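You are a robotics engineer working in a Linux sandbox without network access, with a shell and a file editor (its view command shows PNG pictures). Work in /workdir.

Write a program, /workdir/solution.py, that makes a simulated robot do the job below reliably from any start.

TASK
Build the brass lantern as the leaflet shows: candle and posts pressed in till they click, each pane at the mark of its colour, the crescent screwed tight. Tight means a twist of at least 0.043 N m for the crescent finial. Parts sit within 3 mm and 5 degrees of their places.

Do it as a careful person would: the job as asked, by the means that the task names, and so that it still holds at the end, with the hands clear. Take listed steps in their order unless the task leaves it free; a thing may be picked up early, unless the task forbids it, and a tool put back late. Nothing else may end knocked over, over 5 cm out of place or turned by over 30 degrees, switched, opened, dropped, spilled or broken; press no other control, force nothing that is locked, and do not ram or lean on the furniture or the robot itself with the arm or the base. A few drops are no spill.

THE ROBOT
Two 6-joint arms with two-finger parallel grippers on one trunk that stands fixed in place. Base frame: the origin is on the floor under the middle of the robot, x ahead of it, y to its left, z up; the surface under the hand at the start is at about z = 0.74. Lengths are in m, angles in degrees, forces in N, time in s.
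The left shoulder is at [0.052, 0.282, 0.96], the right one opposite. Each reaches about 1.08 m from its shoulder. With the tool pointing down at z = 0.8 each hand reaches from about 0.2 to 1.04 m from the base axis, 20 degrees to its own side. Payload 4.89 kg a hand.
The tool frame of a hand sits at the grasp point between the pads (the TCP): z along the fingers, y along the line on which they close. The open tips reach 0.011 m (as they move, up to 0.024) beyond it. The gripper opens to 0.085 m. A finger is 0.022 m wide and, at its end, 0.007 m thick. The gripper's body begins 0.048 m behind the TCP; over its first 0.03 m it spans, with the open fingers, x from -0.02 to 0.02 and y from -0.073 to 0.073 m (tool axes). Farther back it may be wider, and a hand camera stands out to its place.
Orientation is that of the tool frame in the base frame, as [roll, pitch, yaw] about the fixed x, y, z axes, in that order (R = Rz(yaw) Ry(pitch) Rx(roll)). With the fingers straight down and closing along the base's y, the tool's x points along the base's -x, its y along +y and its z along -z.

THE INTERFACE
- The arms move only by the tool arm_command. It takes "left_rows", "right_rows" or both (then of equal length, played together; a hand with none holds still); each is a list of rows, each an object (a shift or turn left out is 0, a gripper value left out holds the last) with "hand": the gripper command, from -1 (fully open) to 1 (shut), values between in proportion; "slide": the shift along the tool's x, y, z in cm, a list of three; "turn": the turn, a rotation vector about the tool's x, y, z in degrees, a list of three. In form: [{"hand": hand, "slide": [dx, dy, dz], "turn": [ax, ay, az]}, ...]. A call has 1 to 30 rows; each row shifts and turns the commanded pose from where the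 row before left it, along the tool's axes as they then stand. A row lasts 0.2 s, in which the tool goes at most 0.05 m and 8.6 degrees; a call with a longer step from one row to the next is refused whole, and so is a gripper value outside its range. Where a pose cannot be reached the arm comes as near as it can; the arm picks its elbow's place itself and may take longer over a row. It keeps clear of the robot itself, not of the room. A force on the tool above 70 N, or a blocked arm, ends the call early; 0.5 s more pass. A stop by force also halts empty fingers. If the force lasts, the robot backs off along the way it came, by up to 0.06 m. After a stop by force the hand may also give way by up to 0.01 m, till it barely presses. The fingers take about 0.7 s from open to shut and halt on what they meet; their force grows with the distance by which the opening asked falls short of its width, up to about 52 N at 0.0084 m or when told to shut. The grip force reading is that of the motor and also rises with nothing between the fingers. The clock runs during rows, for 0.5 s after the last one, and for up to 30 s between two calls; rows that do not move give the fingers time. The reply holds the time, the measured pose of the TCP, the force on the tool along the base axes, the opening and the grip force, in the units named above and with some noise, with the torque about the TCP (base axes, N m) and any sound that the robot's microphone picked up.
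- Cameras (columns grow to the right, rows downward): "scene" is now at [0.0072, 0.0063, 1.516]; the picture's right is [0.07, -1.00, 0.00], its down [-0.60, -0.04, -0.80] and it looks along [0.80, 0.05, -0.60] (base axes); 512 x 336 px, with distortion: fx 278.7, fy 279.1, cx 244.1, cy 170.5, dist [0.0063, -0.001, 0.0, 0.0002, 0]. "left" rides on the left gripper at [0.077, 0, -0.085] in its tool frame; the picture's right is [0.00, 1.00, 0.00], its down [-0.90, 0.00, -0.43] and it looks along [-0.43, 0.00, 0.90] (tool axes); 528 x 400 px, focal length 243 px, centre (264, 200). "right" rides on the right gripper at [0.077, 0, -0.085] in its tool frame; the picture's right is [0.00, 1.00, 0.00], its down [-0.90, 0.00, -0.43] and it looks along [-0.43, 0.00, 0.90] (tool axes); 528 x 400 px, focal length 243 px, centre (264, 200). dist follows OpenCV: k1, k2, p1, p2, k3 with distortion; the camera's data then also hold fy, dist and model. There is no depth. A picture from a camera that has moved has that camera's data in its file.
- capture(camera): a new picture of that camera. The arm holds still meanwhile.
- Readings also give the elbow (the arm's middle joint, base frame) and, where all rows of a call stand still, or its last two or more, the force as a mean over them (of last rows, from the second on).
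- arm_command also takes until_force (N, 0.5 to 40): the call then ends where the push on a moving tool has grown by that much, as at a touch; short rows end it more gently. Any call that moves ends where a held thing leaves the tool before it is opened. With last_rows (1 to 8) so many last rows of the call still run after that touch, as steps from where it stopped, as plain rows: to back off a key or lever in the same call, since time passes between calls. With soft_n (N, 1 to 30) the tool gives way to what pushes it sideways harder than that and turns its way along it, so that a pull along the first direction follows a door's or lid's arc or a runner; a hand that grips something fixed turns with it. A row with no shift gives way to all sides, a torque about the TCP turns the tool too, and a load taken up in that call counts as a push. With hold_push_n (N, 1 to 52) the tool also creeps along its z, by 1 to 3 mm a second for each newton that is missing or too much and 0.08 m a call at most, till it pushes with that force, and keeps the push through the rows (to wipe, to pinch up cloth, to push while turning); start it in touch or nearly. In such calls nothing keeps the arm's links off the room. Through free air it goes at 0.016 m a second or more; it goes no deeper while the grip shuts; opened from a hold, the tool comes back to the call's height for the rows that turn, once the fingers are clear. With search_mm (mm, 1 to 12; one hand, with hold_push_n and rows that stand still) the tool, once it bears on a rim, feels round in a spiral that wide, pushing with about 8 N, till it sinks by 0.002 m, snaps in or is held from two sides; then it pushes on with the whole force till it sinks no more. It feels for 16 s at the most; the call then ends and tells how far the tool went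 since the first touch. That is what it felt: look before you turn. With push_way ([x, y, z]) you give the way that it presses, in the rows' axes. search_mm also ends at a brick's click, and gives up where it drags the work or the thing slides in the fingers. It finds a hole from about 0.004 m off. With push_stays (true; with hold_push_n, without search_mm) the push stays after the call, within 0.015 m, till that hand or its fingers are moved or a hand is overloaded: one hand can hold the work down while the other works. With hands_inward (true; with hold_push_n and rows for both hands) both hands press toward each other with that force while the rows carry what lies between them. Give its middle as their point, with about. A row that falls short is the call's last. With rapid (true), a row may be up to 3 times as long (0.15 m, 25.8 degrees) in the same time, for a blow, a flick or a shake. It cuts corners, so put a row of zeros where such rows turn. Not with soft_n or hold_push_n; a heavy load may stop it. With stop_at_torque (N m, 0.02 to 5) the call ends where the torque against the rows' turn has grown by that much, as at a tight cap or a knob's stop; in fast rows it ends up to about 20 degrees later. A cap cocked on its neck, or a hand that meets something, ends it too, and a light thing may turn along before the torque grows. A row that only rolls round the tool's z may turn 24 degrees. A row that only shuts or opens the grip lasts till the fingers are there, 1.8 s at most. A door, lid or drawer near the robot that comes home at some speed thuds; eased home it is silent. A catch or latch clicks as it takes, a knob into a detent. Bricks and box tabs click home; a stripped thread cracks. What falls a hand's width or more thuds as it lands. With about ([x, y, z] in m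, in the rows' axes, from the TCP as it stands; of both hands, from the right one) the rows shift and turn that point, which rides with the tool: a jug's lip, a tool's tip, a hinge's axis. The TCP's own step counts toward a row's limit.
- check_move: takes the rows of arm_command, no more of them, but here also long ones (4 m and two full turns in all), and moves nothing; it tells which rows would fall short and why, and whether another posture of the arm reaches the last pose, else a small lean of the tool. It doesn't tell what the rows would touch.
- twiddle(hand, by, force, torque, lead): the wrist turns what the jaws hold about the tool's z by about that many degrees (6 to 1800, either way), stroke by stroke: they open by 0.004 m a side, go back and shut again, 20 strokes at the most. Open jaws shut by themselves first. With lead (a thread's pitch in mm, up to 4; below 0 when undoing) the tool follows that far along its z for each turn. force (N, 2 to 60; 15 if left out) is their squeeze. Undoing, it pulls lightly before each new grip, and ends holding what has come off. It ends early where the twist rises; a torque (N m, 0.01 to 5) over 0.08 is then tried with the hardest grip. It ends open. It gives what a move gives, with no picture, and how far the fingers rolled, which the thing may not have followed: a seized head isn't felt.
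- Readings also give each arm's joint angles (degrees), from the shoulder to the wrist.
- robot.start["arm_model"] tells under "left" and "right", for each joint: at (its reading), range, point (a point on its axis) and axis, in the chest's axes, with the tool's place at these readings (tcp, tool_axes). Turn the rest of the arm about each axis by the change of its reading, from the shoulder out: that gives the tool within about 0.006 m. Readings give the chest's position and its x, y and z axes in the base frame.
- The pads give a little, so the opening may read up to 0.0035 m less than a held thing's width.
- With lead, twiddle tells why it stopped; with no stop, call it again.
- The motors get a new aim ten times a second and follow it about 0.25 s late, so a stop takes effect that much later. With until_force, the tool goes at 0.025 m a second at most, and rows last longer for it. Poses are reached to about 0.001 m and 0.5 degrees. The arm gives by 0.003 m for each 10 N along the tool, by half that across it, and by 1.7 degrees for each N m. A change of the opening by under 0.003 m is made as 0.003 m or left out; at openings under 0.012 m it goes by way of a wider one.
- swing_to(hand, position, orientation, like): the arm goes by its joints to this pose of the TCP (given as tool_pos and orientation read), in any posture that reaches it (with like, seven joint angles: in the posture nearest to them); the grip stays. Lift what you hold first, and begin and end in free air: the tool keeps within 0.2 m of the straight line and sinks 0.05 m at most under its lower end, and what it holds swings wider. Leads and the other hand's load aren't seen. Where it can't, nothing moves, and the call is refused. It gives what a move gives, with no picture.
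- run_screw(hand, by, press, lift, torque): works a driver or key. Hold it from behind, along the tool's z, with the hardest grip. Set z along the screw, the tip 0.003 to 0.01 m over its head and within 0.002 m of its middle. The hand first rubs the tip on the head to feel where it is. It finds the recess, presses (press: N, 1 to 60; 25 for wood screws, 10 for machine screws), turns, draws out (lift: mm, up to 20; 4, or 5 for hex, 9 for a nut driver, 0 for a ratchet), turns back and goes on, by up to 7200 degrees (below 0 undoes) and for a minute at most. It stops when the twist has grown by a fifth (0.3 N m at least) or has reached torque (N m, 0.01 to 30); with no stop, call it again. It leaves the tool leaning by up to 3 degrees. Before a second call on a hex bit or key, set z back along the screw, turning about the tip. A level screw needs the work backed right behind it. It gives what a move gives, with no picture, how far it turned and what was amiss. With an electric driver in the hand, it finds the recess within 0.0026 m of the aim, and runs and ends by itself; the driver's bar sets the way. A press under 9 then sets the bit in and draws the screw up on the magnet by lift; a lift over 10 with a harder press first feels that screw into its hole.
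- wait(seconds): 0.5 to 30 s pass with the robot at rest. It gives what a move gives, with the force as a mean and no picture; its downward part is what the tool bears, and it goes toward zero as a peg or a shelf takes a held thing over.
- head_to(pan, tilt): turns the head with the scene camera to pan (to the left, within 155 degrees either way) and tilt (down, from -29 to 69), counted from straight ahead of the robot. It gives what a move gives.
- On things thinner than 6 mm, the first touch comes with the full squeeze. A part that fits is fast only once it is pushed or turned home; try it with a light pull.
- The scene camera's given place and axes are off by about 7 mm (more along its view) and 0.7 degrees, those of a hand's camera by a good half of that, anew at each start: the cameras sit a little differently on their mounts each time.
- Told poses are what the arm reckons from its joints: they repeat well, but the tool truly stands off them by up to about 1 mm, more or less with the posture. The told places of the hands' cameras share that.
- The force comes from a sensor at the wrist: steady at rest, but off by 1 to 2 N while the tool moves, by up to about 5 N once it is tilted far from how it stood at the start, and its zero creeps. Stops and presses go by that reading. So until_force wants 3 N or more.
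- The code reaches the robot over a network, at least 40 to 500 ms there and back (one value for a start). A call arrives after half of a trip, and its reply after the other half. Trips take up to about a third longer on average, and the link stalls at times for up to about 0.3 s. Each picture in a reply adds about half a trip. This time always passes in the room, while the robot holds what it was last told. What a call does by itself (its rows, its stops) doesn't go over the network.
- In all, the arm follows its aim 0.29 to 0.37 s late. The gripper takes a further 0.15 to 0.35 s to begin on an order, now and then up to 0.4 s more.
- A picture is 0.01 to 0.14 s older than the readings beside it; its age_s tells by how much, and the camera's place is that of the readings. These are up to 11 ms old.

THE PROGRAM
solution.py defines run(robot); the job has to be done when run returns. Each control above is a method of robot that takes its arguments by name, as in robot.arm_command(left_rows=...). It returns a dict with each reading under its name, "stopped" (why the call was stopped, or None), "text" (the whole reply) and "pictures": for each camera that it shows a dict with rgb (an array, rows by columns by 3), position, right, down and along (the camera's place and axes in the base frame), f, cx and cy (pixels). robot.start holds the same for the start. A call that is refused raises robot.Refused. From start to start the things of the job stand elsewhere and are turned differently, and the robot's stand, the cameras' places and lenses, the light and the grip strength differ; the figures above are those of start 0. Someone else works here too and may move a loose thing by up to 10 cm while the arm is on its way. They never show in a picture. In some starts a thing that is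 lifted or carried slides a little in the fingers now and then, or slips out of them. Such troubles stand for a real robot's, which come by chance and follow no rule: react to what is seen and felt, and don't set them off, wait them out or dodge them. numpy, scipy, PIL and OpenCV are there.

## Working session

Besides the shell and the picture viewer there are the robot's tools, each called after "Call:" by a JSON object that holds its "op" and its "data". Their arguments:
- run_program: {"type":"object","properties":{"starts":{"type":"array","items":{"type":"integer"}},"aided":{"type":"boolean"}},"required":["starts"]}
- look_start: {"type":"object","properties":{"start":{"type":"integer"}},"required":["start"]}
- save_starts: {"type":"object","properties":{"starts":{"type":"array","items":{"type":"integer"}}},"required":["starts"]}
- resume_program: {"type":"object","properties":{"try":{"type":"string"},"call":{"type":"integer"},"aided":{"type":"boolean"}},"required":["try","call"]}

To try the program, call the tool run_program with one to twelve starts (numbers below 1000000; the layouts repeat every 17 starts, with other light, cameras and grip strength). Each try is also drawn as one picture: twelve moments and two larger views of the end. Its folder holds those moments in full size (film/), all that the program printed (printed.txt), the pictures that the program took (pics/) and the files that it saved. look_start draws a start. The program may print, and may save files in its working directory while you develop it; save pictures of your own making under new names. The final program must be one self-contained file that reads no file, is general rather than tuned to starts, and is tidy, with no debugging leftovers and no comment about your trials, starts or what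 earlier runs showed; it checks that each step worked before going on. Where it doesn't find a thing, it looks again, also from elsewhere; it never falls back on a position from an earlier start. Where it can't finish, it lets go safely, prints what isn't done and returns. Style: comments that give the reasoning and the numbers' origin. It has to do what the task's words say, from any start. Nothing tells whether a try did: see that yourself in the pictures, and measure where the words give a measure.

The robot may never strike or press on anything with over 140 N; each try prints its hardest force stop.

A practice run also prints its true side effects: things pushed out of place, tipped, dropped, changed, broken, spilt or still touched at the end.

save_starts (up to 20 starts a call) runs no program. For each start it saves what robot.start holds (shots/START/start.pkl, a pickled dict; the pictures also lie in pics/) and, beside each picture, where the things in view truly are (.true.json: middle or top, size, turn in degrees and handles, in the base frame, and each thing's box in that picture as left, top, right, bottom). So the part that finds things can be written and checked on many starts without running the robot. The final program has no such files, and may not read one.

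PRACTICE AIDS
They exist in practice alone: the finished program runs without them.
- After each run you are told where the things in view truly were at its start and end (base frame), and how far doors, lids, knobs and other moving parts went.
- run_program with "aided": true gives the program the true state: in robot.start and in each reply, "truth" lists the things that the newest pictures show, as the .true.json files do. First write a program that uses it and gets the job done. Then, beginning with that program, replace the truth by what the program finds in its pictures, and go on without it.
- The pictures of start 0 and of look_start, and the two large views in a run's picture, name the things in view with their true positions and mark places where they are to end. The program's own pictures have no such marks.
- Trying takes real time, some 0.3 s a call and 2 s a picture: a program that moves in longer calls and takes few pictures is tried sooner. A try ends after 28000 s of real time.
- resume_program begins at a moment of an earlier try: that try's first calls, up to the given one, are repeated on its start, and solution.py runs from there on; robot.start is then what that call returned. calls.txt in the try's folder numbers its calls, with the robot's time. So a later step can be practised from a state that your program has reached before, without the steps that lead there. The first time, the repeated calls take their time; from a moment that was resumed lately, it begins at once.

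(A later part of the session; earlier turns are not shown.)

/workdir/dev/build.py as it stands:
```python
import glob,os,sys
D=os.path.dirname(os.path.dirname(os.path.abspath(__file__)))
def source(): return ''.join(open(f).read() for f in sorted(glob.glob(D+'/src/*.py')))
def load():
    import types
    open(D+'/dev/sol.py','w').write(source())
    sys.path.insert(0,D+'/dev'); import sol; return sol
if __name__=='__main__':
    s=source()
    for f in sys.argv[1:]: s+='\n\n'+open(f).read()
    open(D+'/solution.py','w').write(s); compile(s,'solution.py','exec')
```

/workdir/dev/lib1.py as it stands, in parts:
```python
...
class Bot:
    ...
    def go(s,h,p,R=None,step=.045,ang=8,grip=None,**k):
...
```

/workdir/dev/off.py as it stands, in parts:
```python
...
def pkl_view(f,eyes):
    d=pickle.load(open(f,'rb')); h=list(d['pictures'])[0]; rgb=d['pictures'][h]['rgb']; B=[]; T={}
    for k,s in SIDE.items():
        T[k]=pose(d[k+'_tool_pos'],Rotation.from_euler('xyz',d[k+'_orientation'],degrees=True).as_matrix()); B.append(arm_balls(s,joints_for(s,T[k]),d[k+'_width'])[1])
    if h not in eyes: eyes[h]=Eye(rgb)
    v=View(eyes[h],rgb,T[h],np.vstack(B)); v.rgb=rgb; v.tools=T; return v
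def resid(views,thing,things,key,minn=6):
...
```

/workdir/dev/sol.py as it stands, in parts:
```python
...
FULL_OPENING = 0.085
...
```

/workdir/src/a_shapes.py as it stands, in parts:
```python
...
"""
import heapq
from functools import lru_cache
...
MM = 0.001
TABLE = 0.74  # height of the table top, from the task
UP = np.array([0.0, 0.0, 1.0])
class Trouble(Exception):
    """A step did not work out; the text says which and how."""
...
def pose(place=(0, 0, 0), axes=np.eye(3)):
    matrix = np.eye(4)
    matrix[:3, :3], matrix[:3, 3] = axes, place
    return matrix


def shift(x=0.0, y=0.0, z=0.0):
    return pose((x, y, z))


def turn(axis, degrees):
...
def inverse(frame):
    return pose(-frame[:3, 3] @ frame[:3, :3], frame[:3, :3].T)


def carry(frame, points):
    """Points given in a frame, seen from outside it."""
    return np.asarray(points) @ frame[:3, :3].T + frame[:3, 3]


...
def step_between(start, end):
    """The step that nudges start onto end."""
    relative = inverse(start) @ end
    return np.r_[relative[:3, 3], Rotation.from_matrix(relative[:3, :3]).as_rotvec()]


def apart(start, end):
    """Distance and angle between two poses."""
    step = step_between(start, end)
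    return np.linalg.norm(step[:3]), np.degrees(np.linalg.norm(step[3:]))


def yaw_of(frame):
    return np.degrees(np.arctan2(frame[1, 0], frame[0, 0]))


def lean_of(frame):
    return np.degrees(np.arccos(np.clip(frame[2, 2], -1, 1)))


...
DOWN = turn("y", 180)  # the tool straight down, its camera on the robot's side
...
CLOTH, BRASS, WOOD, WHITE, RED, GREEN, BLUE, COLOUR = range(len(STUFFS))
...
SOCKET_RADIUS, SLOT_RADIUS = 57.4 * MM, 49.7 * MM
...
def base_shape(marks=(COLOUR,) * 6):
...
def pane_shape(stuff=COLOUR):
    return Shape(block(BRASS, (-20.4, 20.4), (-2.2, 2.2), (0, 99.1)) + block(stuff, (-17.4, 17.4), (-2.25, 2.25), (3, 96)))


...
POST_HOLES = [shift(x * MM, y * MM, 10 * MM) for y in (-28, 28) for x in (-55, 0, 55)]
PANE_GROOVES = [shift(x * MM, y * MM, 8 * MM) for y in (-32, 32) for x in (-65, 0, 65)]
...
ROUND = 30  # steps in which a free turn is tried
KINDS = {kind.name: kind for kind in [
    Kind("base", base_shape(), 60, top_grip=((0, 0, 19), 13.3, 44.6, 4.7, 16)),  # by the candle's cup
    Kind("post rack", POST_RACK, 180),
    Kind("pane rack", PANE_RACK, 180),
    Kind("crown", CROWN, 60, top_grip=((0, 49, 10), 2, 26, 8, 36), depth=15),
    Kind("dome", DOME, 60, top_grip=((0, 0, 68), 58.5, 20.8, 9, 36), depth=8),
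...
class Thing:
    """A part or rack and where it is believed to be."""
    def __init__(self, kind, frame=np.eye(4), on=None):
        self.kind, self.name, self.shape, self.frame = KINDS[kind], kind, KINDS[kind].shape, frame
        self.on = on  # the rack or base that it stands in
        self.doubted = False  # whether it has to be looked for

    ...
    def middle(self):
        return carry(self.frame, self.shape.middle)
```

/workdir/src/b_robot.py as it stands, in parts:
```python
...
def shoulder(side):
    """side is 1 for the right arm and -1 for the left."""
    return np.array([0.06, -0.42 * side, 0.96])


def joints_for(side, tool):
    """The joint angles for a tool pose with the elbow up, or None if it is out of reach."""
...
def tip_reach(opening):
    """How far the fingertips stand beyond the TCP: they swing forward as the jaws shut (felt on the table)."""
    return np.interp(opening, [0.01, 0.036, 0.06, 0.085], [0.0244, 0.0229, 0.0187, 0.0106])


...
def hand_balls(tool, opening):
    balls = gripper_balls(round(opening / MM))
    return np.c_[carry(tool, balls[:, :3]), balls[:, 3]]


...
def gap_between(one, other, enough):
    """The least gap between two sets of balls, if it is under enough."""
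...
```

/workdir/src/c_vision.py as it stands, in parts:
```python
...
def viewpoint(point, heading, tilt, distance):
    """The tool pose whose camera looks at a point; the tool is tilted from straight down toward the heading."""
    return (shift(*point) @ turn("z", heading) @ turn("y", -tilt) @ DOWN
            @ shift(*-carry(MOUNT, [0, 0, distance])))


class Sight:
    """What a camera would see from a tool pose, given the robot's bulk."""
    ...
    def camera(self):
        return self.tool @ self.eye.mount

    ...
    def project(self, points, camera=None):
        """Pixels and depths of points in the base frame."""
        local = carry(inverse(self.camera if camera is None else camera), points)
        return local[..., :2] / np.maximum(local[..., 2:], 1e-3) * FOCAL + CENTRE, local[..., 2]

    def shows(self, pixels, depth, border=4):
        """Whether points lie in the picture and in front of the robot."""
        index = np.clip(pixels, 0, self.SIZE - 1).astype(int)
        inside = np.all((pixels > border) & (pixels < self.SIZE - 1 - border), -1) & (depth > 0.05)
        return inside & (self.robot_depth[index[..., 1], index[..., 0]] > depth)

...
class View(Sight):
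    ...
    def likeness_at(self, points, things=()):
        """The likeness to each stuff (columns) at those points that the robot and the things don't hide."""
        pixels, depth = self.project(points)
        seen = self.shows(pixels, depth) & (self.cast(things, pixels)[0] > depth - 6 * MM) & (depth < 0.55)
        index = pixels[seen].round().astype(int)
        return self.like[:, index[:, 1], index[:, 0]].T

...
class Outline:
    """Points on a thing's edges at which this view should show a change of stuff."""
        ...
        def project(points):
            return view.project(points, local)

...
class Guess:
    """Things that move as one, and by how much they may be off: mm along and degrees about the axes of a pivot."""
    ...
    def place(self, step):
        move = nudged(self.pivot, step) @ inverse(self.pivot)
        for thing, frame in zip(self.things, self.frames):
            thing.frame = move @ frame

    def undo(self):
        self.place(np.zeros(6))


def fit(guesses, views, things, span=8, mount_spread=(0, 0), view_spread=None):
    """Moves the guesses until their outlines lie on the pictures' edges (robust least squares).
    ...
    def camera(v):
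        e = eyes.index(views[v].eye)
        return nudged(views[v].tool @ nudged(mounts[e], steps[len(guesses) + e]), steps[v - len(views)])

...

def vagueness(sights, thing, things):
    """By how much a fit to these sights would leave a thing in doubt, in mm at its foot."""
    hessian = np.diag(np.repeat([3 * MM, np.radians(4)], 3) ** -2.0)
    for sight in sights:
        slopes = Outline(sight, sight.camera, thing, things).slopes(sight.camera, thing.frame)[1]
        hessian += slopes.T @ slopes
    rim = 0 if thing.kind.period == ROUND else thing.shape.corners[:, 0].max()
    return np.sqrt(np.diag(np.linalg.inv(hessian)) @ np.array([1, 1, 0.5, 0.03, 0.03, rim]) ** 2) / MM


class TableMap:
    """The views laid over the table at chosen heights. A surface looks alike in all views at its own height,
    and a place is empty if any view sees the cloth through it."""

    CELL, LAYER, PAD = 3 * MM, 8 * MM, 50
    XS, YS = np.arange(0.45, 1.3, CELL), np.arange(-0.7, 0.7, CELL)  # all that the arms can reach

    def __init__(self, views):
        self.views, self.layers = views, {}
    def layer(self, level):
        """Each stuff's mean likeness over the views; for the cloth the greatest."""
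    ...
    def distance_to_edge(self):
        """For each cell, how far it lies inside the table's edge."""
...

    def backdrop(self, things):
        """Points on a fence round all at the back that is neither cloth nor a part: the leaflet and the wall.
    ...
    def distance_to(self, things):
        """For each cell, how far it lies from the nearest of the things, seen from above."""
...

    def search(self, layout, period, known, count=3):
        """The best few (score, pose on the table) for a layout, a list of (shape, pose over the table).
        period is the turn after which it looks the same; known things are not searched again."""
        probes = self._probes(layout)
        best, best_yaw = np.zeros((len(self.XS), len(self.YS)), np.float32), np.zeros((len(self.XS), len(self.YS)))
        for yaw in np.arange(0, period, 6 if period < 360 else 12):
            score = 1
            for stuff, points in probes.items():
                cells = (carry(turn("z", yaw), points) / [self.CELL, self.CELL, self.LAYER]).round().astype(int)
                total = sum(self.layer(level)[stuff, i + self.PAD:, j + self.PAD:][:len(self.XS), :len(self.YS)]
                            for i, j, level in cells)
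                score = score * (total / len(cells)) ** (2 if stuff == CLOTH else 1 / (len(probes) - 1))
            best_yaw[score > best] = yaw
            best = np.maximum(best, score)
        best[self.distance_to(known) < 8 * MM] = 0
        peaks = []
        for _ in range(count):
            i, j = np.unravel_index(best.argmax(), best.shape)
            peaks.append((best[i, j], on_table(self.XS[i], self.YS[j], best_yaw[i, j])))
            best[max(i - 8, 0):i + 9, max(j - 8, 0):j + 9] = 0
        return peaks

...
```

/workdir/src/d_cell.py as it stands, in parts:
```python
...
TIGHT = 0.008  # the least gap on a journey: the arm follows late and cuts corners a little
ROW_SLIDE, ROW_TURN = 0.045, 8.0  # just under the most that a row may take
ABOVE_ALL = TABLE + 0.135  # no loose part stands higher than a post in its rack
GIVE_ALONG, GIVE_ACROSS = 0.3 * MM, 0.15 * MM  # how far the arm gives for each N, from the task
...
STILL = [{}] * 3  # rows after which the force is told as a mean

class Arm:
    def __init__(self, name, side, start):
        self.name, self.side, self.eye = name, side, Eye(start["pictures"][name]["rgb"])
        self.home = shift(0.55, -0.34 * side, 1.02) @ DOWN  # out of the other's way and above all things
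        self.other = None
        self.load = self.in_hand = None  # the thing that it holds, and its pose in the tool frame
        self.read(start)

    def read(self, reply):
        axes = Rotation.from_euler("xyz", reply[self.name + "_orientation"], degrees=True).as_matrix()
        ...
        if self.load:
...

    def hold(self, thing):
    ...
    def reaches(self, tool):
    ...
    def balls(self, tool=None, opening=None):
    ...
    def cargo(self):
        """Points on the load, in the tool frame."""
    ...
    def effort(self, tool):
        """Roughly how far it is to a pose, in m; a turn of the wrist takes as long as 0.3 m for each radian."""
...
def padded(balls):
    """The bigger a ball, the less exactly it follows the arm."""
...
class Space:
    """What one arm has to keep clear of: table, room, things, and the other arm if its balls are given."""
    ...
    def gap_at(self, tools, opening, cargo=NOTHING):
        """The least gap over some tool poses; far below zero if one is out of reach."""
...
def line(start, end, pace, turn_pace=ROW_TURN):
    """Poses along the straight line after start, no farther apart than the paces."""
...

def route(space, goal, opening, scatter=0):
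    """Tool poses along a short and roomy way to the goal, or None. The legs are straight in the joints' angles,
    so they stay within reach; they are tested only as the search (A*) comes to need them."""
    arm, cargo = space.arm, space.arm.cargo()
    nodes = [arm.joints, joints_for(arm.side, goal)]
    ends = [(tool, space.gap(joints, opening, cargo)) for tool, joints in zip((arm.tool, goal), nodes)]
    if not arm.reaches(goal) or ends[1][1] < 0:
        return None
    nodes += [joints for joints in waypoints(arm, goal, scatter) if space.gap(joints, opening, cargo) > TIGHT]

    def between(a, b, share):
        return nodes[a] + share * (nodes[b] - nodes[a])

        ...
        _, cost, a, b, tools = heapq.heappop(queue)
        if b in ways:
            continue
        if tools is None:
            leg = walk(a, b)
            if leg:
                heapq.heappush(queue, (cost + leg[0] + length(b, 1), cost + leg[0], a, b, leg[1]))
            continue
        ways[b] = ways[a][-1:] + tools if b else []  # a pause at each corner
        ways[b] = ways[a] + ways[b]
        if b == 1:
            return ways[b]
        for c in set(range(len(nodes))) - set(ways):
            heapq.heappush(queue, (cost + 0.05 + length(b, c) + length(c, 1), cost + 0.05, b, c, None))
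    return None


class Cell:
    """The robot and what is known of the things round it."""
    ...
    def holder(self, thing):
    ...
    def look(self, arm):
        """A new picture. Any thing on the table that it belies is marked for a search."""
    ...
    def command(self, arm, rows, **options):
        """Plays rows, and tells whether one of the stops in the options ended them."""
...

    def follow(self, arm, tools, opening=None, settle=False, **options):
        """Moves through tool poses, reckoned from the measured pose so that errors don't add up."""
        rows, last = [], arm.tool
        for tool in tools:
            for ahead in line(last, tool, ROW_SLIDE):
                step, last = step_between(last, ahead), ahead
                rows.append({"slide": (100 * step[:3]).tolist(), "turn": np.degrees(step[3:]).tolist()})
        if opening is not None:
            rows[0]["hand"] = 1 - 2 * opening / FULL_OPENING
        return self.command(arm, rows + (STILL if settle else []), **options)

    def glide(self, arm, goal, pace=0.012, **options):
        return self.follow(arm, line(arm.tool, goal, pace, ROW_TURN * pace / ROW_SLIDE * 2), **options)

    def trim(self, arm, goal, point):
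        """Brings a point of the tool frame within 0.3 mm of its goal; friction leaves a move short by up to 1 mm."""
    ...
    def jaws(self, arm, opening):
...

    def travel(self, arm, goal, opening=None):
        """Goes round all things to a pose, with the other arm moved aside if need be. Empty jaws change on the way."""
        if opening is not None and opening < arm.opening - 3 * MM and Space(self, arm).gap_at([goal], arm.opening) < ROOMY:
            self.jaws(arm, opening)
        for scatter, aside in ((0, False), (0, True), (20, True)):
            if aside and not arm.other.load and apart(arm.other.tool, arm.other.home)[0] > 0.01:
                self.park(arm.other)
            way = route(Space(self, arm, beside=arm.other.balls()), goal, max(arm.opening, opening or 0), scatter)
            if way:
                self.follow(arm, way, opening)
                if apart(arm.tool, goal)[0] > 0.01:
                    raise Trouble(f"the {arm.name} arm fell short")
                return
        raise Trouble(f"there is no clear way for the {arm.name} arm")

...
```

```bash
cd /workdir; python - <<'E'
p='src/d_cell.py'; s=open(p).read()
s=s.replace('''        ways[b] = ways[a][-1:] + tools if b else []  # a pause at each corner
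        ways[b] = ways[a] + ways[b]
''','''        ways[b] = ways[a] + ways[a][-1:] + tools if b else []  # with a pause at each corner
''')
old=s[s.index("    def follow(self"):s.index("    def glide(self")]
s=s.replace(old,'''    def follow(self, arm, tools, settle=False, **options):
        """Moves through tool poses, reckoned from the measured pose so that errors don't add up."""
        rows, last = [], arm.tool
        for tool in tools:
            for ahead in line(last, tool, ROW_SLIDE):
                step, last = step_between(last, ahead), ahead
                rows.append({"slide": (100 * step[:3]).tolist(), "turn": np.degrees(step[3:]).tolist()})
        return self.command(arm, rows + (STILL if settle else []), **options)

''')
old=s[s.index("    def travel(self"):]
s=s.replace(old,'''    def go(self, arm, goal, scatter=0):
        way = route(Space(self, arm, beside=arm.other.balls()), goal, scatter)
        if way:
            self.follow(arm, way)
            if apart(arm.tool, goal)[0] > 0.01:
                raise Trouble(f"the {arm.name} arm fell short of its goal")
        return bool(way)

    def park(self, arm):
        return apart(arm.tool, arm.home)[0] < 0.01 or self.go(arm, arm.home) or self.go(arm, arm.home, 20)

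    def travel(self, arm, goal, opening=None):
        """Goes round all things to a pose, with the other arm moved aside if need be, and sets the empty jaws."""
        if opening and opening < arm.opening - 3 * MM:
            self.jaws(arm, opening)
        if not self.go(arm, goal):
            if not arm.other.load:
                self.park(arm.other)
            if not self.go(arm, goal) and not self.go(arm, goal, 20):
                raise NoWay(f"there is no clear way for the {arm.name} arm")
        if opening and opening > arm.opening + 3 * MM:
            self.jaws(arm, opening)
''')
s=s.replace("def route(space, goal, opening, scatter=0):","def route(space, goal, scatter):")
s=s.replace("    arm, cargo = space.arm, space.arm.cargo()\n","    arm, opening, cargo = space.arm, space.arm.opening, space.arm.cargo()\n")
s=s.replace('''class Arm:
''','''class NoWay(Trouble):
    """No clear way was found, and nothing has moved."""


class Arm:
''')
open(p,'w').write(s)
p='src/c_vision.py'; s=open(p).read()
old=s[s.index("def vagueness("):s.index("class TableMap:")]
s=s.replace(old,'''def evidence(sight, thing, things):
    """What a picture from here would tell of a thing's pose: its share of a fit's normal equations."""
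    slopes = Outline(sight, sight.camera, thing, things).slopes(sight.camera, thing.frame)[1]
    return slopes.T @ slopes


def vagueness(known, thing):
    """By how many mm a thing's foot stays in doubt, given the sum of the evidence."""
    variance = np.diag(np.linalg.inv(known + np.diag(np.repeat([3 * MM, np.radians(4)], 3) ** -2.0)))
    rim = 0 if thing.period == ROUND else thing.shape.corners[:, 0].max()
    return np.sqrt(variance @ np.array([1, 1, 0.5, 0.03, 0.03, rim]) ** 2) / MM


''')
s=s.replace("        for yaw in np.arange(0, period, 6 if period < 360 else 12):","        for yaw in np.arange(0, period, 6 if layout[0][0].radius > 0.04 else 12):")
open(p,'w').write(s)
p='src/a_shapes.py'; s=open(p).read()
s=s.replace('''        self.kind, self.name, self.shape, self.frame = KINDS[kind], kind, KINDS[kind].shape, frame
''','''        self.kind, self.name, self.frame = KINDS[kind], kind, frame
        self.shape, self.period, self.colour = self.kind.shape, self.kind.period, None
''')
open(p,'w').write(s)
E
cat > src/e_finder.py <<'E'


# ---------------------------------------------------------------------------------------------
# Finding the things
# ---------------------------------------------------------------------------------------------

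# (x, y, heading, tilt, distance) of views that show the right half of the table from several sides.
TOUR = [(0.68, -0.2, 20, -10, 0.42), (0.85, -0.25, -50, 5, 0.42), (0.98, -0.3, 0, 10, 0.38),
        (0.82, -0.25, 10, 0, 0.42), (0.85, -0.15, 55, 15, 0.4), (0.82, -0.1, 100, 0, 0.42)]
SECOND_TOUR = [(0.62, -0.05, 80, -15, 0.42), (0.65, -0.38, 0, -15, 0.42), (0.9, -0.45, -20, 5, 0.38),
               (1.0, -0.3, 35, 15, 0.36), (1.0, -0.05, 20, 15, 0.34), (0.85, -0.1, -30, -5, 0.36)]
SUPPORTED = 0.45  # a solid in its place has 0.6 and more of its outline on edges; a misplaced one far less


class Finder:
    def __init__(self, cell):
        self.cell = cell
        self.base = Thing("base")
        post_rack, pane_rack = Thing("post rack"), Thing("pane rack")
        self.posts = [Thing("post", hole, post_rack) for hole in POST_HOLES]
        self.panes = [Thing("pane", groove, pane_rack) for groove in PANE_GROOVES]
        self.loose = {name: Thing(name) for name in ("crown", "dome", "candle", "finial")}
        cell.things = [self.base, post_rack, pane_rack, *self.loose.values(), *self.posts, *self.panes]
        for thing in cell.things:
            thing.doubted = not thing.on
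        self.marks = self.room = None

    def views_from(self, arm, stations):
        """Pictures from those stations (point, heading, tilt, distance) to which there is a way."""
        views, space = [], Space(self.cell, arm)
        for point, heading, tilt, distance in stations:
            tool = viewpoint(point, heading * arm.side, tilt, distance)
            if not arm.load and space.gap_at([tool], FULL_OPENING) > TIGHT:
                with suppress(NoWay):
                    self.cell.travel(arm, tool, FULL_OPENING)
                    views.append(self.cell.look(arm))
        return views

    def tour(self, stations):
        views = []
        for arm in self.cell.arms:
            if not arm.other.load:
                self.cell.park(arm.other)
            views += self.views_from(arm, [((x, y * arm.side, TABLE), *rest) for x, y, *rest in stations])
        return views

    def known(self):
        return [thing for thing in self.cell.things if not thing.doubted and not (thing.on and thing.on.doubted)]

    def settle(self, thing, views, spread, span=6):
        """Fits a thing, with all that stands in it, to the nearest views, and tells how well it suits them."""
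        views = sorted(views, key=lambda view: -view.shows(*view.project(thing.middle[None])).sum()
                       + np.linalg.norm(view.camera[:3, 3] - thing.middle))[:7]
        group = self.cell.group(thing)
        guess = Guess(group, spread)
        fit([guess], views, list(dict.fromkeys(self.known() + group)), span, view_spread=[1] * len(views))
        return guess.support * (guess.points > 40)

    def search(self, thing, views, table_map):
        """Looks for a thing all over the table, in each way that it can rest."""
        group, trials = self.cell.group(thing), [(0, 0, thing.frame)]
        local = [inverse(thing.frame) @ member.frame for member in group]

        def put(frame):
            for member, within in zip(group, local):
                member.frame = frame @ within

        for rest in thing.kind.rests:
            period = thing.period if lean_of(rest) < 1 else 360
            layout = [(member.shape, rest @ within) for member, within in zip(group, local)]
            peaks = table_map.search(layout, period, [other for other in self.known() if not self.cell.holder(other)])
            # The map tells the turn of a small hexagon badly, so the fit starts from several.
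            for (score, spot), yaw in product(peaks, (0, 20, 40) if period == 60 else (0,)):
                if score > max(0.1, 0.75 * peaks[0][0]):
                    put(spot @ turn("z", yaw) @ rest)
                    support = self.settle(thing, views, (6, 6, 0, 0, 0, 8))
                    trials.append((score * support ** 2, support, thing.frame))
        _, support, frame = max(trials, key=lambda trial: trial[0])
        thing.doubted = support < SUPPORTED
        put(trials[0][2] if thing.doubted else frame)

    def survey(self):
        """Finds all things, and reads the colours of the marks and panes."""
        cell = self.cell
        views = [cell.view(arm, cell.robot.start) for arm in cell.arms]
        for stations in (TOUR, SECOND_TOUR):
            views += self.tour(stations)
            # Big things first: they show how the cameras sit, which sharpens the map for the small ones.
            for names in (("base",), ("post rack", "pane rack", "crown", "dome"), ("candle", "finial")):
                table_map = TableMap(views)
                for thing in cell.things:
                    if thing.name in names and thing.doubted:
                        self.search(thing, views, table_map)
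                guesses = [Guess(cell.group(thing), (4, 4, 0, 0, 0, 3)) for thing in self.known() if not thing.on]
                if guesses:
                    fit(guesses, views, self.known(), 6, mount_spread=(3, 0.4))
            if len(self.known()) == len(cell.things) and self.read_colours(views):
                self.room = table_map
                cell.floor, cell.backdrop = TABLE, table_map.backdrop(cell.things)
                # The table reaches well beyond the parts, and the side wall stands beyond the table.
                cell.half_width = max(cell.half_width, 0.22 - min(thing.middle[1] for thing in cell.things))
                return
        missing = [thing.name for thing in cell.things if thing.doubted]
        raise Trouble(f"not found: {', '.join(missing)}" if missing else "the panes' colours don't match the marks")

    def read_colours(self, views):
        def colour(frame, ys, zs):
            points = carry(frame, [(0, y * MM, z * MM) for y, z in product(ys, zs)])
            like = np.vstack([view.likeness_at(points, self.cell.things) for view in views])
            return RED + int(like[:, RED:BLUE + 1].sum(0).argmax())

        marks = [colour(self.base.frame @ turn("z", 30 + 60 * side) @ shift(59.7 * MM), range(-12, 13, 4), [27.8])
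                 for side in range(6)]
        colours = [colour(pane.frame @ turn("z", 90), (-10, 0, 10), range(35, 90, 10)) for pane in self.panes]
        if sorted(marks) != sorted(colours):
            return False
        self.marks, self.base.shape, self.base.period = marks, base_shape(tuple(marks)), 360
        for pane, stuff in zip(self.panes, colours):
            pane.colour, pane.shape = stuff, pane_shape(stuff)
        return True

    def calibrate(self):
        """Measures how each camera sits on its hand. Near and far views from several sides tell a shift from a turn."""
        for arm in self.cell.arms:
            stations = [(-50, -12, 0.2), (0, -5, 0.33), (30, 20, 0.2), (110, -12, 0.2), (70, 0, 0.28)]
            views = self.views_from(arm, [(self.base.middle, *station) for station in stations])
            if len(views) > 2 and not self.base.doubted:
                fit([Guess([self.base], (4, 4, 0, 0, 0, 3))], views, self.known(), 8, (3, 0.4), [0.3] * len(views))

    def clear_doubts(self):
        """Looks for what may have moved or fallen: where it was, round there, and then all over the table."""
        cell = self.cell
        doubted = [thing for thing in cell.things if thing.doubted]
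        if not doubted:
            return
        for arm in cell.arms:
            if padded(arm.balls())[:, 2].min() < ABOVE_ALL + 0.03 and not arm.load:
                cell.park(arm)
        cell.floor, views = ABOVE_ALL, []
        try:
            for stations in (None, TOUR, SECOND_TOUR):
                if stations:
                    views += self.tour(stations)
                for arm in () if stations else cell.arms:
                    point = (*doubted[0].middle[:2], TABLE)
                    views += self.views_from(arm, [(point, -35, 0, 0.36), (point, 15, 15, 0.36), (point, 75, 0, 0.36)])
                table_map = TableMap(views)
                for thing in cell.things:
                    if thing.doubted and views:
                        thing.doubted = self.settle(thing, views, (3, 3, 0, 0, 0, 3)) < SUPPORTED + 0.1
                    if thing.doubted and views:
                        thing.on = None
                        self.search(thing, views, table_map)
                if not any(thing.doubted for thing in cell.things):
                    return
        finally:
            cell.floor = TABLE
        raise Trouble("not found: " + ", ".join(thing.name for thing in cell.things if thing.doubted))

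    def clear_spots(self, thing, wanted):
        """Places on the table for a thing, best first: away from the others and the edge, near the wanted one."""
        others = [other for other in self.cell.things if other not in self.cell.group(thing)]
        room, xs, ys = self.room, *np.meshgrid(TableMap.XS, TableMap.YS, indexing="ij")
        to_any = room.distance_to(others)
        to_tall = room.distance_to([other for other in others if other.middle[2] > TABLE + 0.03])
        cost = (2 * np.maximum(0.14 - to_any, 0) + np.maximum(0.19 - to_tall, 0) + np.maximum(0.21 - room.distance_to_edge(), 0)
                + 0.25 * np.hypot(xs - wanted[0], ys - wanted[1]))
        cost[(to_any < thing.shape.radius + 0.012) | (room.distance_to_edge() < 0.11)] = np.inf
        xs, ys, cost = (layer[::7, ::7].ravel() for layer in (xs, ys, cost))
        return [(xs[k], ys[k]) for k in np.argsort(cost) if np.isfinite(cost[k])]
E
cat > src/f_hands.py <<'E'


# ---------------------------------------------------------------------------------------------
# Gripping, handing over and setting down
# ---------------------------------------------------------------------------------------------

BACKED = shift(z=-0.055)  # from a grasp to where the fingers are clear of the part
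CLEAR = 2.5 * MM  # the least gap on the last, guarded stretch; things are known to about 1 mm
TOUCH = 4  # N; the force reading wanders by up to 2 N while the tool moves


class Grasp:
    """The tool's pose in a part's frame. It is worked out in a frame with z up: the pads close on a point,
    and the fingertips reach past it until their lowest corner is down to a level."""

    def __init__(self, axes, point, level, width, room, upright=np.eye(4)):
        self.width, self.opening = width * MM, (width + 2 * room) * MM
        corner = 11 * MM * abs(axes[2, 0]) + (self.opening / 2 + 7 * MM) * abs(axes[2, 1])
        self.overlap = min((point[2] - level - corner) / -axes[2, 2], 18 * MM)
        self.tool = inverse(upright) @ pose(point, axes[:3, :3]) @ shift(z=self.overlap - tip_reach(self.width))
        self.cost = (180 - lean_of(axes)) / 100 + abs(axes[2, 1])  # the straighter from above, the better


@lru_cache(None)
def top_grasps(kind):
    """The grasps with which a part can be put in."""
    point, level, width, room, steepest = kind.top_grip
    spins = range(0, 360, 60) if point[1] else range(0, 180, 180 if width < 6 else ROUND)
    tilts = np.linspace(-steepest, steepest, 2 * -(-steepest // 12) + 1)
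    return [Grasp(turn("z", spin + flip) @ turn("y", tilt) @ DOWN, carry(turn("z", spin), point) * MM, level * MM, width, room)
            for spin, flip, tilt in product(spins, (0, 180), tilts)]


def side_grasps(thing):
    """Grasps across a part that lies."""
    if not thing.kind.side_grip or lean_of(thing.frame) < 45:
        return []
    along, width = thing.kind.side_grip
    heading = np.degrees(np.arctan2(thing.frame[1, 2], thing.frame[0, 2]))
    rolls = (0, -8, 8, -15, 15) if thing.period == ROUND else (0,)
    grasps = [Grasp(turn("z", heading + flip) @ turn("x", roll) @ turn("y", tilt) @ DOWN, carry(thing.frame, [0, 0, along * MM]),
                    TABLE + MM, width, 5.5, thing.frame)
              for flip, roll, tilt in product((0, 180), rolls, (0, -14, 14, -28, 28))]
    return [grasp for grasp in grasps if grasp.overlap > MM]


def share(given, opening, grasp):
    """Whether a second hand can come to a grasp while the first holds the part."""
    first = padded(hand_balls(given, opening))
    return all(gap_between(first, padded(hand_balls(grasp.tool @ shift(z=-back), grasp.opening)), 0.01) > CLEAR
               for back in (0, 0.02))


class Hands:
    def __init__(self, cell, finder):
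        self.cell, self.finder = cell, finder

    def picks(self, thing, grasps):
        """The (arm, grasp) pairs that can take a thing where it is, best first."""
        def cost(option):
            arm, tool = option[0], thing.frame @ option[1].tool
            return option[1].cost + 0.2 * arm.effort(tool) + 0.6 * np.linalg.norm(tool[:3, 3] - shoulder(arm.side))

        spaces = {arm: Space(self.cell, arm, spared=[thing]) for arm in self.cell.arms if not arm.load}
        for arm, grasp in sorted(product(spaces, grasps), key=cost):
            tool, spaces[arm].floor = thing.frame @ grasp.tool, TABLE - CLEAR
            if lean_of(tool) > 130 and spaces[arm].gap_at(
                    [tool, tool @ shift(z=-0.025), tool @ BACKED, shift(z=0.03) @ tool], grasp.opening) > CLEAR:
                yield arm, grasp

    def close_on(self, arm, thing, grasp):
        """Feels its way to a grasp and grips; backs off again unless the jaws then have the thing's width."""
        cell, goal = self.cell, thing.frame @ grasp.tool
        cell.glide(arm, goal @ shift(z=-0.045))
        cell.glide(arm, goal @ shift(z=-0.006), 0.005, until_force=TOUCH) or cell.glide(arm, goal, 0.002, until_force=TOUCH)
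        if apart(arm.tool, goal)[0] < 3 * MM:
            cell.jaws(arm, 0)
            if -3.5 * MM < arm.opening - grasp.width < 2 * MM and arm.opening > 2 * MM:  # the pads give
                return True
            cell.jaws(arm, grasp.opening)
        cell.glide(arm, arm.tool @ BACKED, 0.005)
        return False

    def pick(self, arm, thing, grasp, lift=0.03):
        cell, root = self.cell, thing.on or thing
        cell.travel(arm, thing.frame @ grasp.tool @ BACKED, grasp.opening)
        view, guess = cell.look(arm), Guess(cell.group(root), (3, 3, 0, 0, 0, 2))
        fit([guess], [view], cell.things, 9, view_spread=[0.1])
        if root.doubted or (guess.points > 25 and guess.support < SUPPORTED - 0.1):
            guess.undo()
            root.doubted = True
            raise Trouble(f"the {root.name} isn't where it was")
        if not self.close_on(arm, thing, grasp):
            thing.doubted = root.doubted = True
            raise Trouble(f"the grip missed the {thing.name}")
        arm.hold(thing)
        cell.glide(arm, shift(z=lift) @ arm.tool, 0.006)

    def let_go(self, arm, opening):
        arm.load = None
        self.cell.jaws(arm, opening)
        self.cell.glide(arm, arm.tool @ BACKED)

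    def measure(self, arm, reference, rough, lantern=None):
        """Finds how the load sits in the hand from both cameras, in the frame that the reference arm reckons with.
        The pads centre it and keep it square to themselves, but it may have slid and swung between them."""
        cell, thing = self.cell, arm.load
        views, pivot, expected = [cell.look(reference), cell.look(reference.other)], arm.tool @ shift(z=0.012), thing.frame
        if lantern and lantern.doubted:
            raise Trouble("the base has been moved")
        starts = [(0, 0, 0)] + [(0, 0, swing) for swing in (-8, 8, -18, 18, -30, 30)] + [(-8, 0, 0), (8, 0, 0), (0, 10, 0)]
        best = None
        for x, z, swing in starts if rough else starts[:1]:
            thing.frame = pivot @ shift(x * MM, 0, z * MM) @ turn("y", swing) @ inverse(pivot) @ expected
            guesses = [Guess([thing], (4, 1, 4, 3, 6, 6) if rough else (0.7, 0.7, 0.7, 0.4, 0.4, 1), pivot)]
            guesses += [Guess(cell.group(lantern), (2, 2, 0, 0, 0, 1))] if lantern else []
            fit(guesses, views, cell.things, 8 if rough else 4, view_spread=[0.1, 1.2])
            if not best or guesses[0].support > best[0] + 0.05:
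                best = guesses[0].support, guesses[0].points, thing.frame
            if best[0] > 0.65:
                break
        support, points, thing.frame = best
        if points > 25 and support < SUPPORTED - 0.1:
            thing.frame = expected
            return False
        arm.hold(thing)
        return True

    def meeting(self, giver, thing, given, grasp):
        """A pose of the part at which the hands can meet in a V: low, and over a clear part of the table."""
        taker, one, other = giver.other, given[:3, 2], grasp.tool[:3, 2]
        up, across = -(one + other) / np.linalg.norm(one + other), (one - other) / np.linalg.norm(one - other)
        vee = inverse(pose(thing.shape.middle, np.c_[np.cross(across, up), across, up]))
        spaces = [Space(self.cell, arm, spared=[thing]) for arm in (giver, taker)]
        spots = self.finder.clear_spots(thing, (0.72, 0))[:90:3]
        options = product(enumerate(spots), (0.1, 0.14, 0.19, 0.25), (0, -35, 35), (0, -20, 20))
        for (_, (x, y)), height, yaw, lean in sorted(options, key=lambda o: o[0][0] / 150 + o[1] + (abs(o[2]) + abs(o[3])) / 1000):
            frame = shift(x, y, TABLE + height) @ turn("z", yaw) @ turn("y", lean) @ turn("z", 90 - 90 * giver.side) @ vee
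            tools = [[tool, tool @ BACKED] for tool in (frame @ given, frame @ grasp.tool)]
            if (all(arm.reaches(tool) for arm, pair in zip((giver, taker), tools) for tool in pair)
                    and all(space.gap_at(pair, 0.06) > 0.02 for space, pair in zip(spaces, tools))):
                return frame
        return None

    def hand_over(self, giver, grasp, frame):
        cell, taker, thing = self.cell, giver.other, giver.load
        cell.travel(giver, frame @ inverse(giver.in_hand))
        cell.travel(taker, thing.frame @ grasp.tool @ BACKED, grasp.opening)
        if not self.measure(giver, taker, rough=True) or not share(inverse(giver.in_hand), giver.opening, grasp):
            raise Trouble(f"the {thing.name} has shifted in the {giver.name} hand")
        if not self.close_on(taker, thing, grasp):
            raise Trouble(f"the {taker.name} hand missed the {thing.name}")
        taker.hold(thing)
        self.let_go(giver, giver.opening + 0.016)

    def set_down(self, arm, spots, opening):
        """Sets the load on the first of the spots that is in reach, the way up that it is now."""
        cell, thing = self.cell, arm.load
        space, weight = Space(cell, arm), 12 if thing.name == "base" else 0
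        height = carry(thing.frame, thing.shape.corners)[:, 2].min() - TABLE
        for x, y in spots:
            goal = shift(x - thing.middle[0], y - thing.middle[1], 0.012 - height) @ arm.tool
            if space.gap_at([goal], opening, arm.cargo()) > TIGHT and arm.reaches(goal @ BACKED):
                # Low and straight if that is clear, so that a slip does no harm.
                if Space(cell, arm, beside=arm.other.balls()).gap_at(line(arm.tool, goal, 0.01), arm.opening, arm.cargo()) > TIGHT - 2 * MM:
                    cell.glide(arm, goal, 0.02)
                else:
                    cell.travel(arm, goal)
                cell.glide(arm, shift(z=-0.016 - weight * GIVE_ALONG) @ goal, 0.0015, until_force=TOUCH + weight / 2)
                self.let_go(arm, opening)
                thing.frame = shift(z=TABLE - carry(thing.frame, thing.shape.corners)[:, 2].min()) @ thing.frame
                return
        raise Trouble(f"there is no place to set the {thing.name} down")
E
cat > src/g_job.py <<'E'


# ---------------------------------------------------------------------------------------------
# The job
# ---------------------------------------------------------------------------------------------

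# Where the parts' feet end up in the base's frame, felt by the hands on the finished lantern.
CANDLE_SEAT, CROWN_SEAT, DOME_SEAT, FINIAL_SEAT = (shift(z=mm * MM) for mm in (12.5, 108, 113.8, 187.8))
POST_SEATS = [turn("z", 60 * corner) @ shift(SOCKET_RADIUS, 0, 14.5 * MM) for corner in range(6)]
PANE_SEATS = [turn("z", 30 + 60 * side) @ shift(SLOT_RADIUS, 0, 12 * MM) @ turn("z", 90) for side in range(6)]
THREAD = 6.5 * MM  # the finial's way down the stud, about six turns
WORK_PLACE = (0.69, 0)  # both hands reach it from straight above, even at the finial's height
TRIES = 8


class Job:
    def __init__(self, robot):
        self.cell = Cell(robot)
        self.finder = Finder(self.cell)
        self.hands = Hands(self.cell, self.finder)
        self.base = self.finder.base
        self.to_do = ["base", "candle", "posts", "panes", "crown", "dome", "crescent"]

    def persist(self, step, *args):
        """Repeats a step until it works; each try begins from what the last one left."""
        for tries_left in range(TRIES - 1, -1, -1):
            try:
                self.finder.clear_doubts()
                return step(*args)
            except Trouble as trouble:
                if not tries_left:
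                    raise
                print(f"Trying again: {trouble}.")

    def build(self):
        finder, loose = self.finder, self.finder.loose
        finder.survey()
        self.persist(self.place_base)
        self.persist(finder.calibrate)
        self.done("base")
        self.persist(self.install, loose["candle"], CANDLE_SEAT)
        self.done("candle")
        # The rack's near row first and the base's far side first, so that the hand passes over little.
        seats = sorted(POST_SEATS, key=lambda seat: (self.base.frame @ seat)[1, 3])
        for post, seat in zip(sorted(finder.posts, key=lambda post: post.middle[0]), seats):
            self.persist(self.install, post, seat)
        self.done("posts")
        free = sorted(range(6), key=lambda side: -(self.base.frame @ PANE_SEATS[side])[1, 3])
        for pane in sorted(finder.panes, key=lambda pane: pane.middle[0]):
            side = next(side for side in free if finder.marks[side] == pane.colour)
            free.remove(side)
            self.persist(self.install, pane, PANE_SEATS[side])
        self.done("panes")
        for name, step, seat in (("crown", "crown", CROWN_SEAT), ("dome", "dome", DOME_SEAT), ("finial", "crescent", FINIAL_SEAT)):
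            self.persist(self.install, loose[name], seat)
            self.done(step)

    def done(self, step):
        self.to_do.remove(step)
        print(f"Done: {step}.")

    def place_base(self):
        """Sets the base where there is room round it and both hands reach it."""
        spots = [(x, y) for x, y in self.finder.clear_spots(self.base, WORK_PLACE) if x < 0.81 and abs(y) < 0.16]
        if not self.cell.holder(self.base) and any(np.hypot(*(self.base.middle[:2] - spot)) < 0.02 for spot in spots[:6]):
            return
        self.move(self.base, top_grasps(self.base.kind), spots)

    def move(self, thing, grasps, spots):
        if not self.cell.holder(thing):
            arm, grasp = next(self.hands.picks(thing, grasps), (None, None))
            if not arm:
                raise Trouble(f"no hand can grip the {thing.name}")
            self.hands.pick(arm, thing, grasp, lift=0.016)
        arm = self.cell.holder(thing)
        self.hands.set_down(arm, spots, arm.opening + 0.011)

    def approach(self, arm, thing, in_hand, seat):
        """The seat, turned as suits the arm, and the way from it to where the part is shown to the cameras.
        None if the hand has no room there."""
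        kind, space = thing.kind, Space(self.cell, arm, spared=[thing])
        width, room = kind.top_grip[2] * MM, kind.top_grip[3] * MM

        def tool_for(turned):
            return self.base.frame @ turned @ inverse(in_hand)

        def cost(turned):
            roll = arm.side * joints_for(arm.side, tool_for(turned))[5]
            return abs(roll + 140) if kind.name == "finial" else arm.effort(tool_for(turned)) + abs(roll) / 400

        for turned in sorted((seat @ turn("z", angle) for angle in range(0, 360, kind.period)), key=cost):
            tool = tool_for(turned)
            if lean_of(tool) > 135 and space.gap_at([tool, tool @ shift(z=-0.02), tool @ BACKED], width + 2 * room) > CLEAR:
                outward = self.base.frame[:3, :2] @ seat[:2, 3] if seat[:2, 3].any() else -tool[:3, 0] * [1, 1, 0]
                for aside, above in ((kind.aside, 0.02), (0.6 * kind.aside, 0.03), (0, 0.04)):
                    away = shift(*(aside * outward / np.linalg.norm(outward) + (kind.depth + above) * UP))
                    if space.gap_at([away @ tool], width, carry(in_hand, thing.shape.coarse_skin)) > (TIGHT if aside else 0):
                        return turned, away
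        return None

    def handing(self, giver, thing, given, opening, seat):
        """A grasp for the other hand and a pose for handing over, or None."""
        grasps = [grasp for grasp in top_grasps(thing.kind) if grasp.cost < 0.05 and share(given, opening, grasp)]
        # Best with the taker's jaws square to the giver's.
        for grasp in sorted(grasps, key=lambda grasp: round(abs(grasp.tool[:3, 1] @ given[:3, 1]), 1))[:4]:
            if self.approach(giver.other, thing, inverse(grasp.tool), seat):
                frame = self.hands.meeting(giver, thing, given, grasp)
                if frame is not None:
                    return grasp, frame
        return None

    def take(self, thing, seat):
        """Gets a part into a hand that can put it in: directly, by way of the other hand, or from a better place."""
        hands = self.hands
        for arm, grasp in hands.picks(thing, top_grasps(thing.kind)):
            if self.approach(arm, thing, inverse(grasp.tool), seat):
                return hands.pick(arm, thing, grasp)
        for arm, grasp in hands.picks(thing, side_grasps(thing)):
            if self.handing(arm, thing, grasp.tool, grasp.width, seat):
                return hands.pick(arm, thing, grasp)
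        self.move(thing, top_grasps(thing.kind) + side_grasps(thing), self.finder.clear_spots(thing, WORK_PLACE))
        thing.doubted = True
        raise Trouble(f"the {thing.name} had to be moved to where it can be gripped well")

    def install(self, thing, seat):
        cell = self.cell
        if not cell.holder(thing):
            self.take(thing, seat)
        arm = cell.holder(thing)
        if not self.approach(arm, thing, arm.in_hand, seat):
            handing = self.handing(arm, thing, inverse(arm.in_hand), arm.opening, seat)
            if not handing:
                raise Trouble(f"the {thing.name} can't be put in as it is held")
            self.hands.hand_over(arm, *handing)
            arm = arm.other
        self.insert(arm, thing, seat)

    def watch(self, arm, tools):
        """Brings the other hand's camera to where it adds most to the arm's own, clear of the arm's coming poses.
        The load will be measured at the first two of them."""
        cell, watcher, thing = self.cell, arm.other, arm.load
        swept = np.vstack([arm.balls(tool, arm.opening + 0.02) for tool in tools])
        space = Space(cell, watcher, spared=[thing], beside=swept)
        point = np.mean([(tool @ arm.in_hand)[:3, 3] for tool in tools[:2]], 0) + 0.03 * UP
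        stations = [watcher.tool] + [viewpoint(point, heading * watcher.side, tilt, distance) for heading, tilt, distance
                                     in product((0, 30, 60, 90, 115), (20, 35), (0.23, 0.29))]
        stations = [station for station in stations if space.gap_at([station], FULL_OPENING) > 0.015]
        costs = np.array([0.25 * watcher.effort(station) for station in stations])
        for tool in tools[:2]:
            thing.frame = tool @ arm.in_hand
            own = evidence(Sight(arm.eye, tool, arm.balls(tool)), thing, cell.things)
            for k, station in enumerate(stations):
                sight = Sight(watcher.eye, station, np.vstack([arm.balls(tool), watcher.balls(station, FULL_OPENING)]))
                costs[k] += 0.5 * vagueness(own + evidence(sight, thing, cell.things), thing)
        thing.frame = arm.tool @ arm.in_hand
        for k in np.argsort(costs):
            if k == 0 and stations[0] is watcher.tool or cell.go(watcher, stations[k]):
                if watcher.opening < FULL_OPENING - 3 * MM:
                    cell.jaws(watcher, FULL_OPENING)
                return
        cell.park(watcher)

    def insert(self, arm, thing, seat):
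        cell, hands, kind = self.cell, self.hands, thing.kind
        approach = self.approach(arm, thing, arm.in_hand, seat)
        if not approach:
            raise Trouble(f"the {thing.name} can't be put in as it is held")
        (seat, away), poised = approach, shift(z=kind.depth + 0.006)

        def tool_at(offset):
            return offset @ self.base.frame @ seat @ inverse(arm.in_hand)

        cell.travel(arm, tool_at(away))
        rolls = range(0, 360, 45) if kind.name == "finial" else (0,)
        self.watch(arm, [arm.tool, tool_at(poised), tool_at(np.eye(4)) @ BACKED]
                   + [tool_at(np.eye(4)) @ turn("z", roll) for roll in rolls])
        if not hands.measure(arm, arm, True, self.base):
            raise Trouble(f"the {thing.name} can't be made out in the hand")
        cell.glide(arm, tool_at(away))
        if cell.glide(arm, tool_at(poised), 0.005, until_force=TOUCH) or not hands.measure(arm, arm, False, self.base):
            cell.glide(arm, tool_at(away), 0.005)
            raise Trouble(f"the {thing.name} didn't come to stand over its place")
        cell.trim(arm, tool_at(poised), arm.in_hand[:3, 3])
        home = self.press(arm, tool_at(shift(z=THREAD * (kind.name == "finial"))), bool(kind.press))
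        if not home:
            cell.glide(arm, shift(z=kind.depth + 0.008) @ arm.tool, 0.004)
            raise Trouble(f"the {thing.name} didn't go in")
        if kind.name == "finial":
            self.screw(arm)
        hands.let_go(arm, (kind.top_grip[2] + 2 * kind.top_grip[3]) * MM)
        thing.on = self.base
        self.check(arm, thing, seat)

    def press(self, arm, seated, clicks):
        """Lowers the tool toward its seated pose, giving way sideways. Tells whether the part got home:
        with a click, or else borne from below at the right height."""
        cell = self.cell
        cell.command(arm, STILL)
        rest, cell.heard = arm.force, []
        cell.glide(arm, shift(z=-0.002) @ seated, 0.0012, until_force=TOUCH)
        cell.command(arm, STILL)
        for _ in range(24):
            push, height = arm.force - rest, arm.tool[2, 3] - seated[2, 3]
            home = any("snap" in sound for sound in cell.heard) if clicks else height < 2 * MM and push[2] > 2
            # An unclicked part stands 1.3 mm high. A click takes up to 45 N; on a rim 12 N are enough to know.
            if home or height < -4 * MM or push[2] > (46 if clicks and height < 3 * MM else 12):
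                break
            sideways = np.clip(GIVE_ACROSS * push[:2], -MM, MM) * (abs(push[:2]) > 1)
            cell.follow(arm, [shift(*sideways, -(1.8 if clicks or height > 3 * MM else 1) * MM) @ arm.tool], settle=True)
        push = arm.force - rest
        cell.follow(arm, [shift(*GIVE_ACROSS * push[:2], GIVE_ALONG * max(push[2] - 1.5, 0)) @ arm.tool], settle=True)
        return home

    def check(self, arm, thing, seat):
        """Makes sure by both cameras that the part stands in its place."""
        cell = self.cell
        views = [cell.look(arm), cell.look(arm.other)]
        lantern = Guess([other for other in cell.group(self.base) if other is not thing], (2, 2, 0, 0, 0, 1))
        thing.frame = thing.frame if thing.name == "finial" else self.base.frame @ seat
        part = Guess([thing], (1, 1, 2, 3, 3, 3), shift(*thing.frame[:3, 3]))
        fit([part, lantern], views, cell.things, 6, view_spread=[0.1, 1.2])
        off = np.linalg.norm(thing.middle - carry(self.base.frame @ seat, thing.shape.middle))
        if thing.kind.press:
            thing.frame = self.base.frame @ seat
        return off, part.support

    def screw(self, arm):
        """Turns the finial down in strokes of the wrist, with a light push, till it is tight."""
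        cell, finial = self.cell, arm.load
        stud = shift(*finial.frame[:3, 3])

        def roll():
            return arm.side * arm.joints[5]

        # The first stroke is long and goes round the nut's own axis, so that the thread takes before the hand lets go.
        turns = [stud @ turn("z", -angle) @ inverse(stud) @ arm.tool for angle in np.arange(7, 130 - roll(), 7)]
        stopped = cell.follow(arm, turns, hold_push_n=2, stop_at_torque=0.08)
        for _ in range(30):
            if stopped and self.is_tight(arm):
                return
            if roll() > 110:
                arm.load = None
                cell.jaws(arm, 0.045)
                # The jaws come back half a turn, upright over the stud, and meet the crescent's faces again.
                upright = shift(*stud[:2, 3], arm.tool[2, 3]) @ turn("z", yaw_of(arm.tool @ DOWN)) @ DOWN
                cell.command(arm, [{"turn": [0, 0, -20]}] * 9)
                cell.glide(arm, upright @ turn("z", -180))
                cell.jaws(arm, 0)
                finial.frame = arm.tool @ inverse(top_grasps(finial.kind)[0].tool)
                arm.hold(finial)
            stopped = cell.command(arm, [{"turn": [0, 0, 10]}] * round((130 - roll()) / 10), hold_push_n=2, stop_at_torque=0.08)
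        raise Trouble("the finial doesn't tighten")

    def is_tight(self, arm):
        """Inches on through the dome's play. 0.12 N m is well over the 0.043 asked and over the sensor's noise."""
        self.cell.command(arm, STILL * 2)
        slack = arm.torque[2]
        for _ in range(14):
            self.cell.command(arm, [{"turn": [0, 0, 1]}] + STILL)
            if arm.torque[2] - slack > 0.12:
                return True
        return False

    def stand_clear(self):
        """Sets down what is held and takes the hands away."""
        for arm in self.cell.arms:
            with suppress(Trouble):
                if arm.load:
                    self.hands.set_down(arm, self.finder.clear_spots(arm.load, arm.load.middle[:2]), arm.opening + 0.012)
        for arm in self.cell.arms:
            with suppress(Trouble):
                self.cell.park(arm)


def run(robot):
    job = Job(robot)
    try:
        job.build()
    except (Trouble, robot.Refused) as trouble:
        print(f"Giving up: {trouble}. Not done: {', '.join(job.to_do)}.")
    job.stand_clear()
E
sed -i 's/^import heapq$/import heapq\nfrom contextlib import suppress/' src/a_shapes.py
sed -i 's/View(eyes\[v\[.h.\]\],v\[.rgb.\],T,\(np.vstack.*\.085)\[1\]\])\))); V/View(eyes[v["h"]],T,\1,v["rgb"])); V/; s/View(eyes\[h\],rgb,T\[h\],np.vstack(B))/View(eyes[h],T[h],np.vstack(B),rgb)/' dev/off.py; grep -n "View(" dev/off.py; python dev/build.py; grep -h -i "finial\|block" runs/004_start*/printed.txt | head -3; ls runs/016_start17; cat runs/016_start17/calls.txt | head -3
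```

```text
11:        V.append(View(eyes[v["h"]],T,np.vstack([arm_balls(s,joints_for(s,T),v['w'])[1],arm_balls(-s,joints_for(-s,O),.085)[1]]),v["rgb"])); V[-1].rgb=v['rgb']
36:    v=View(eyes[h],T[h],np.vstack(B),rgb); v.rgb=rgb; v.tools=T; return v
calls.txt
film
film.png
pics
printed.txt
solution.py
survey.pkl
1 1.5 s arm_command
2 3.1 s arm_command
3 4.6 s arm_command
```

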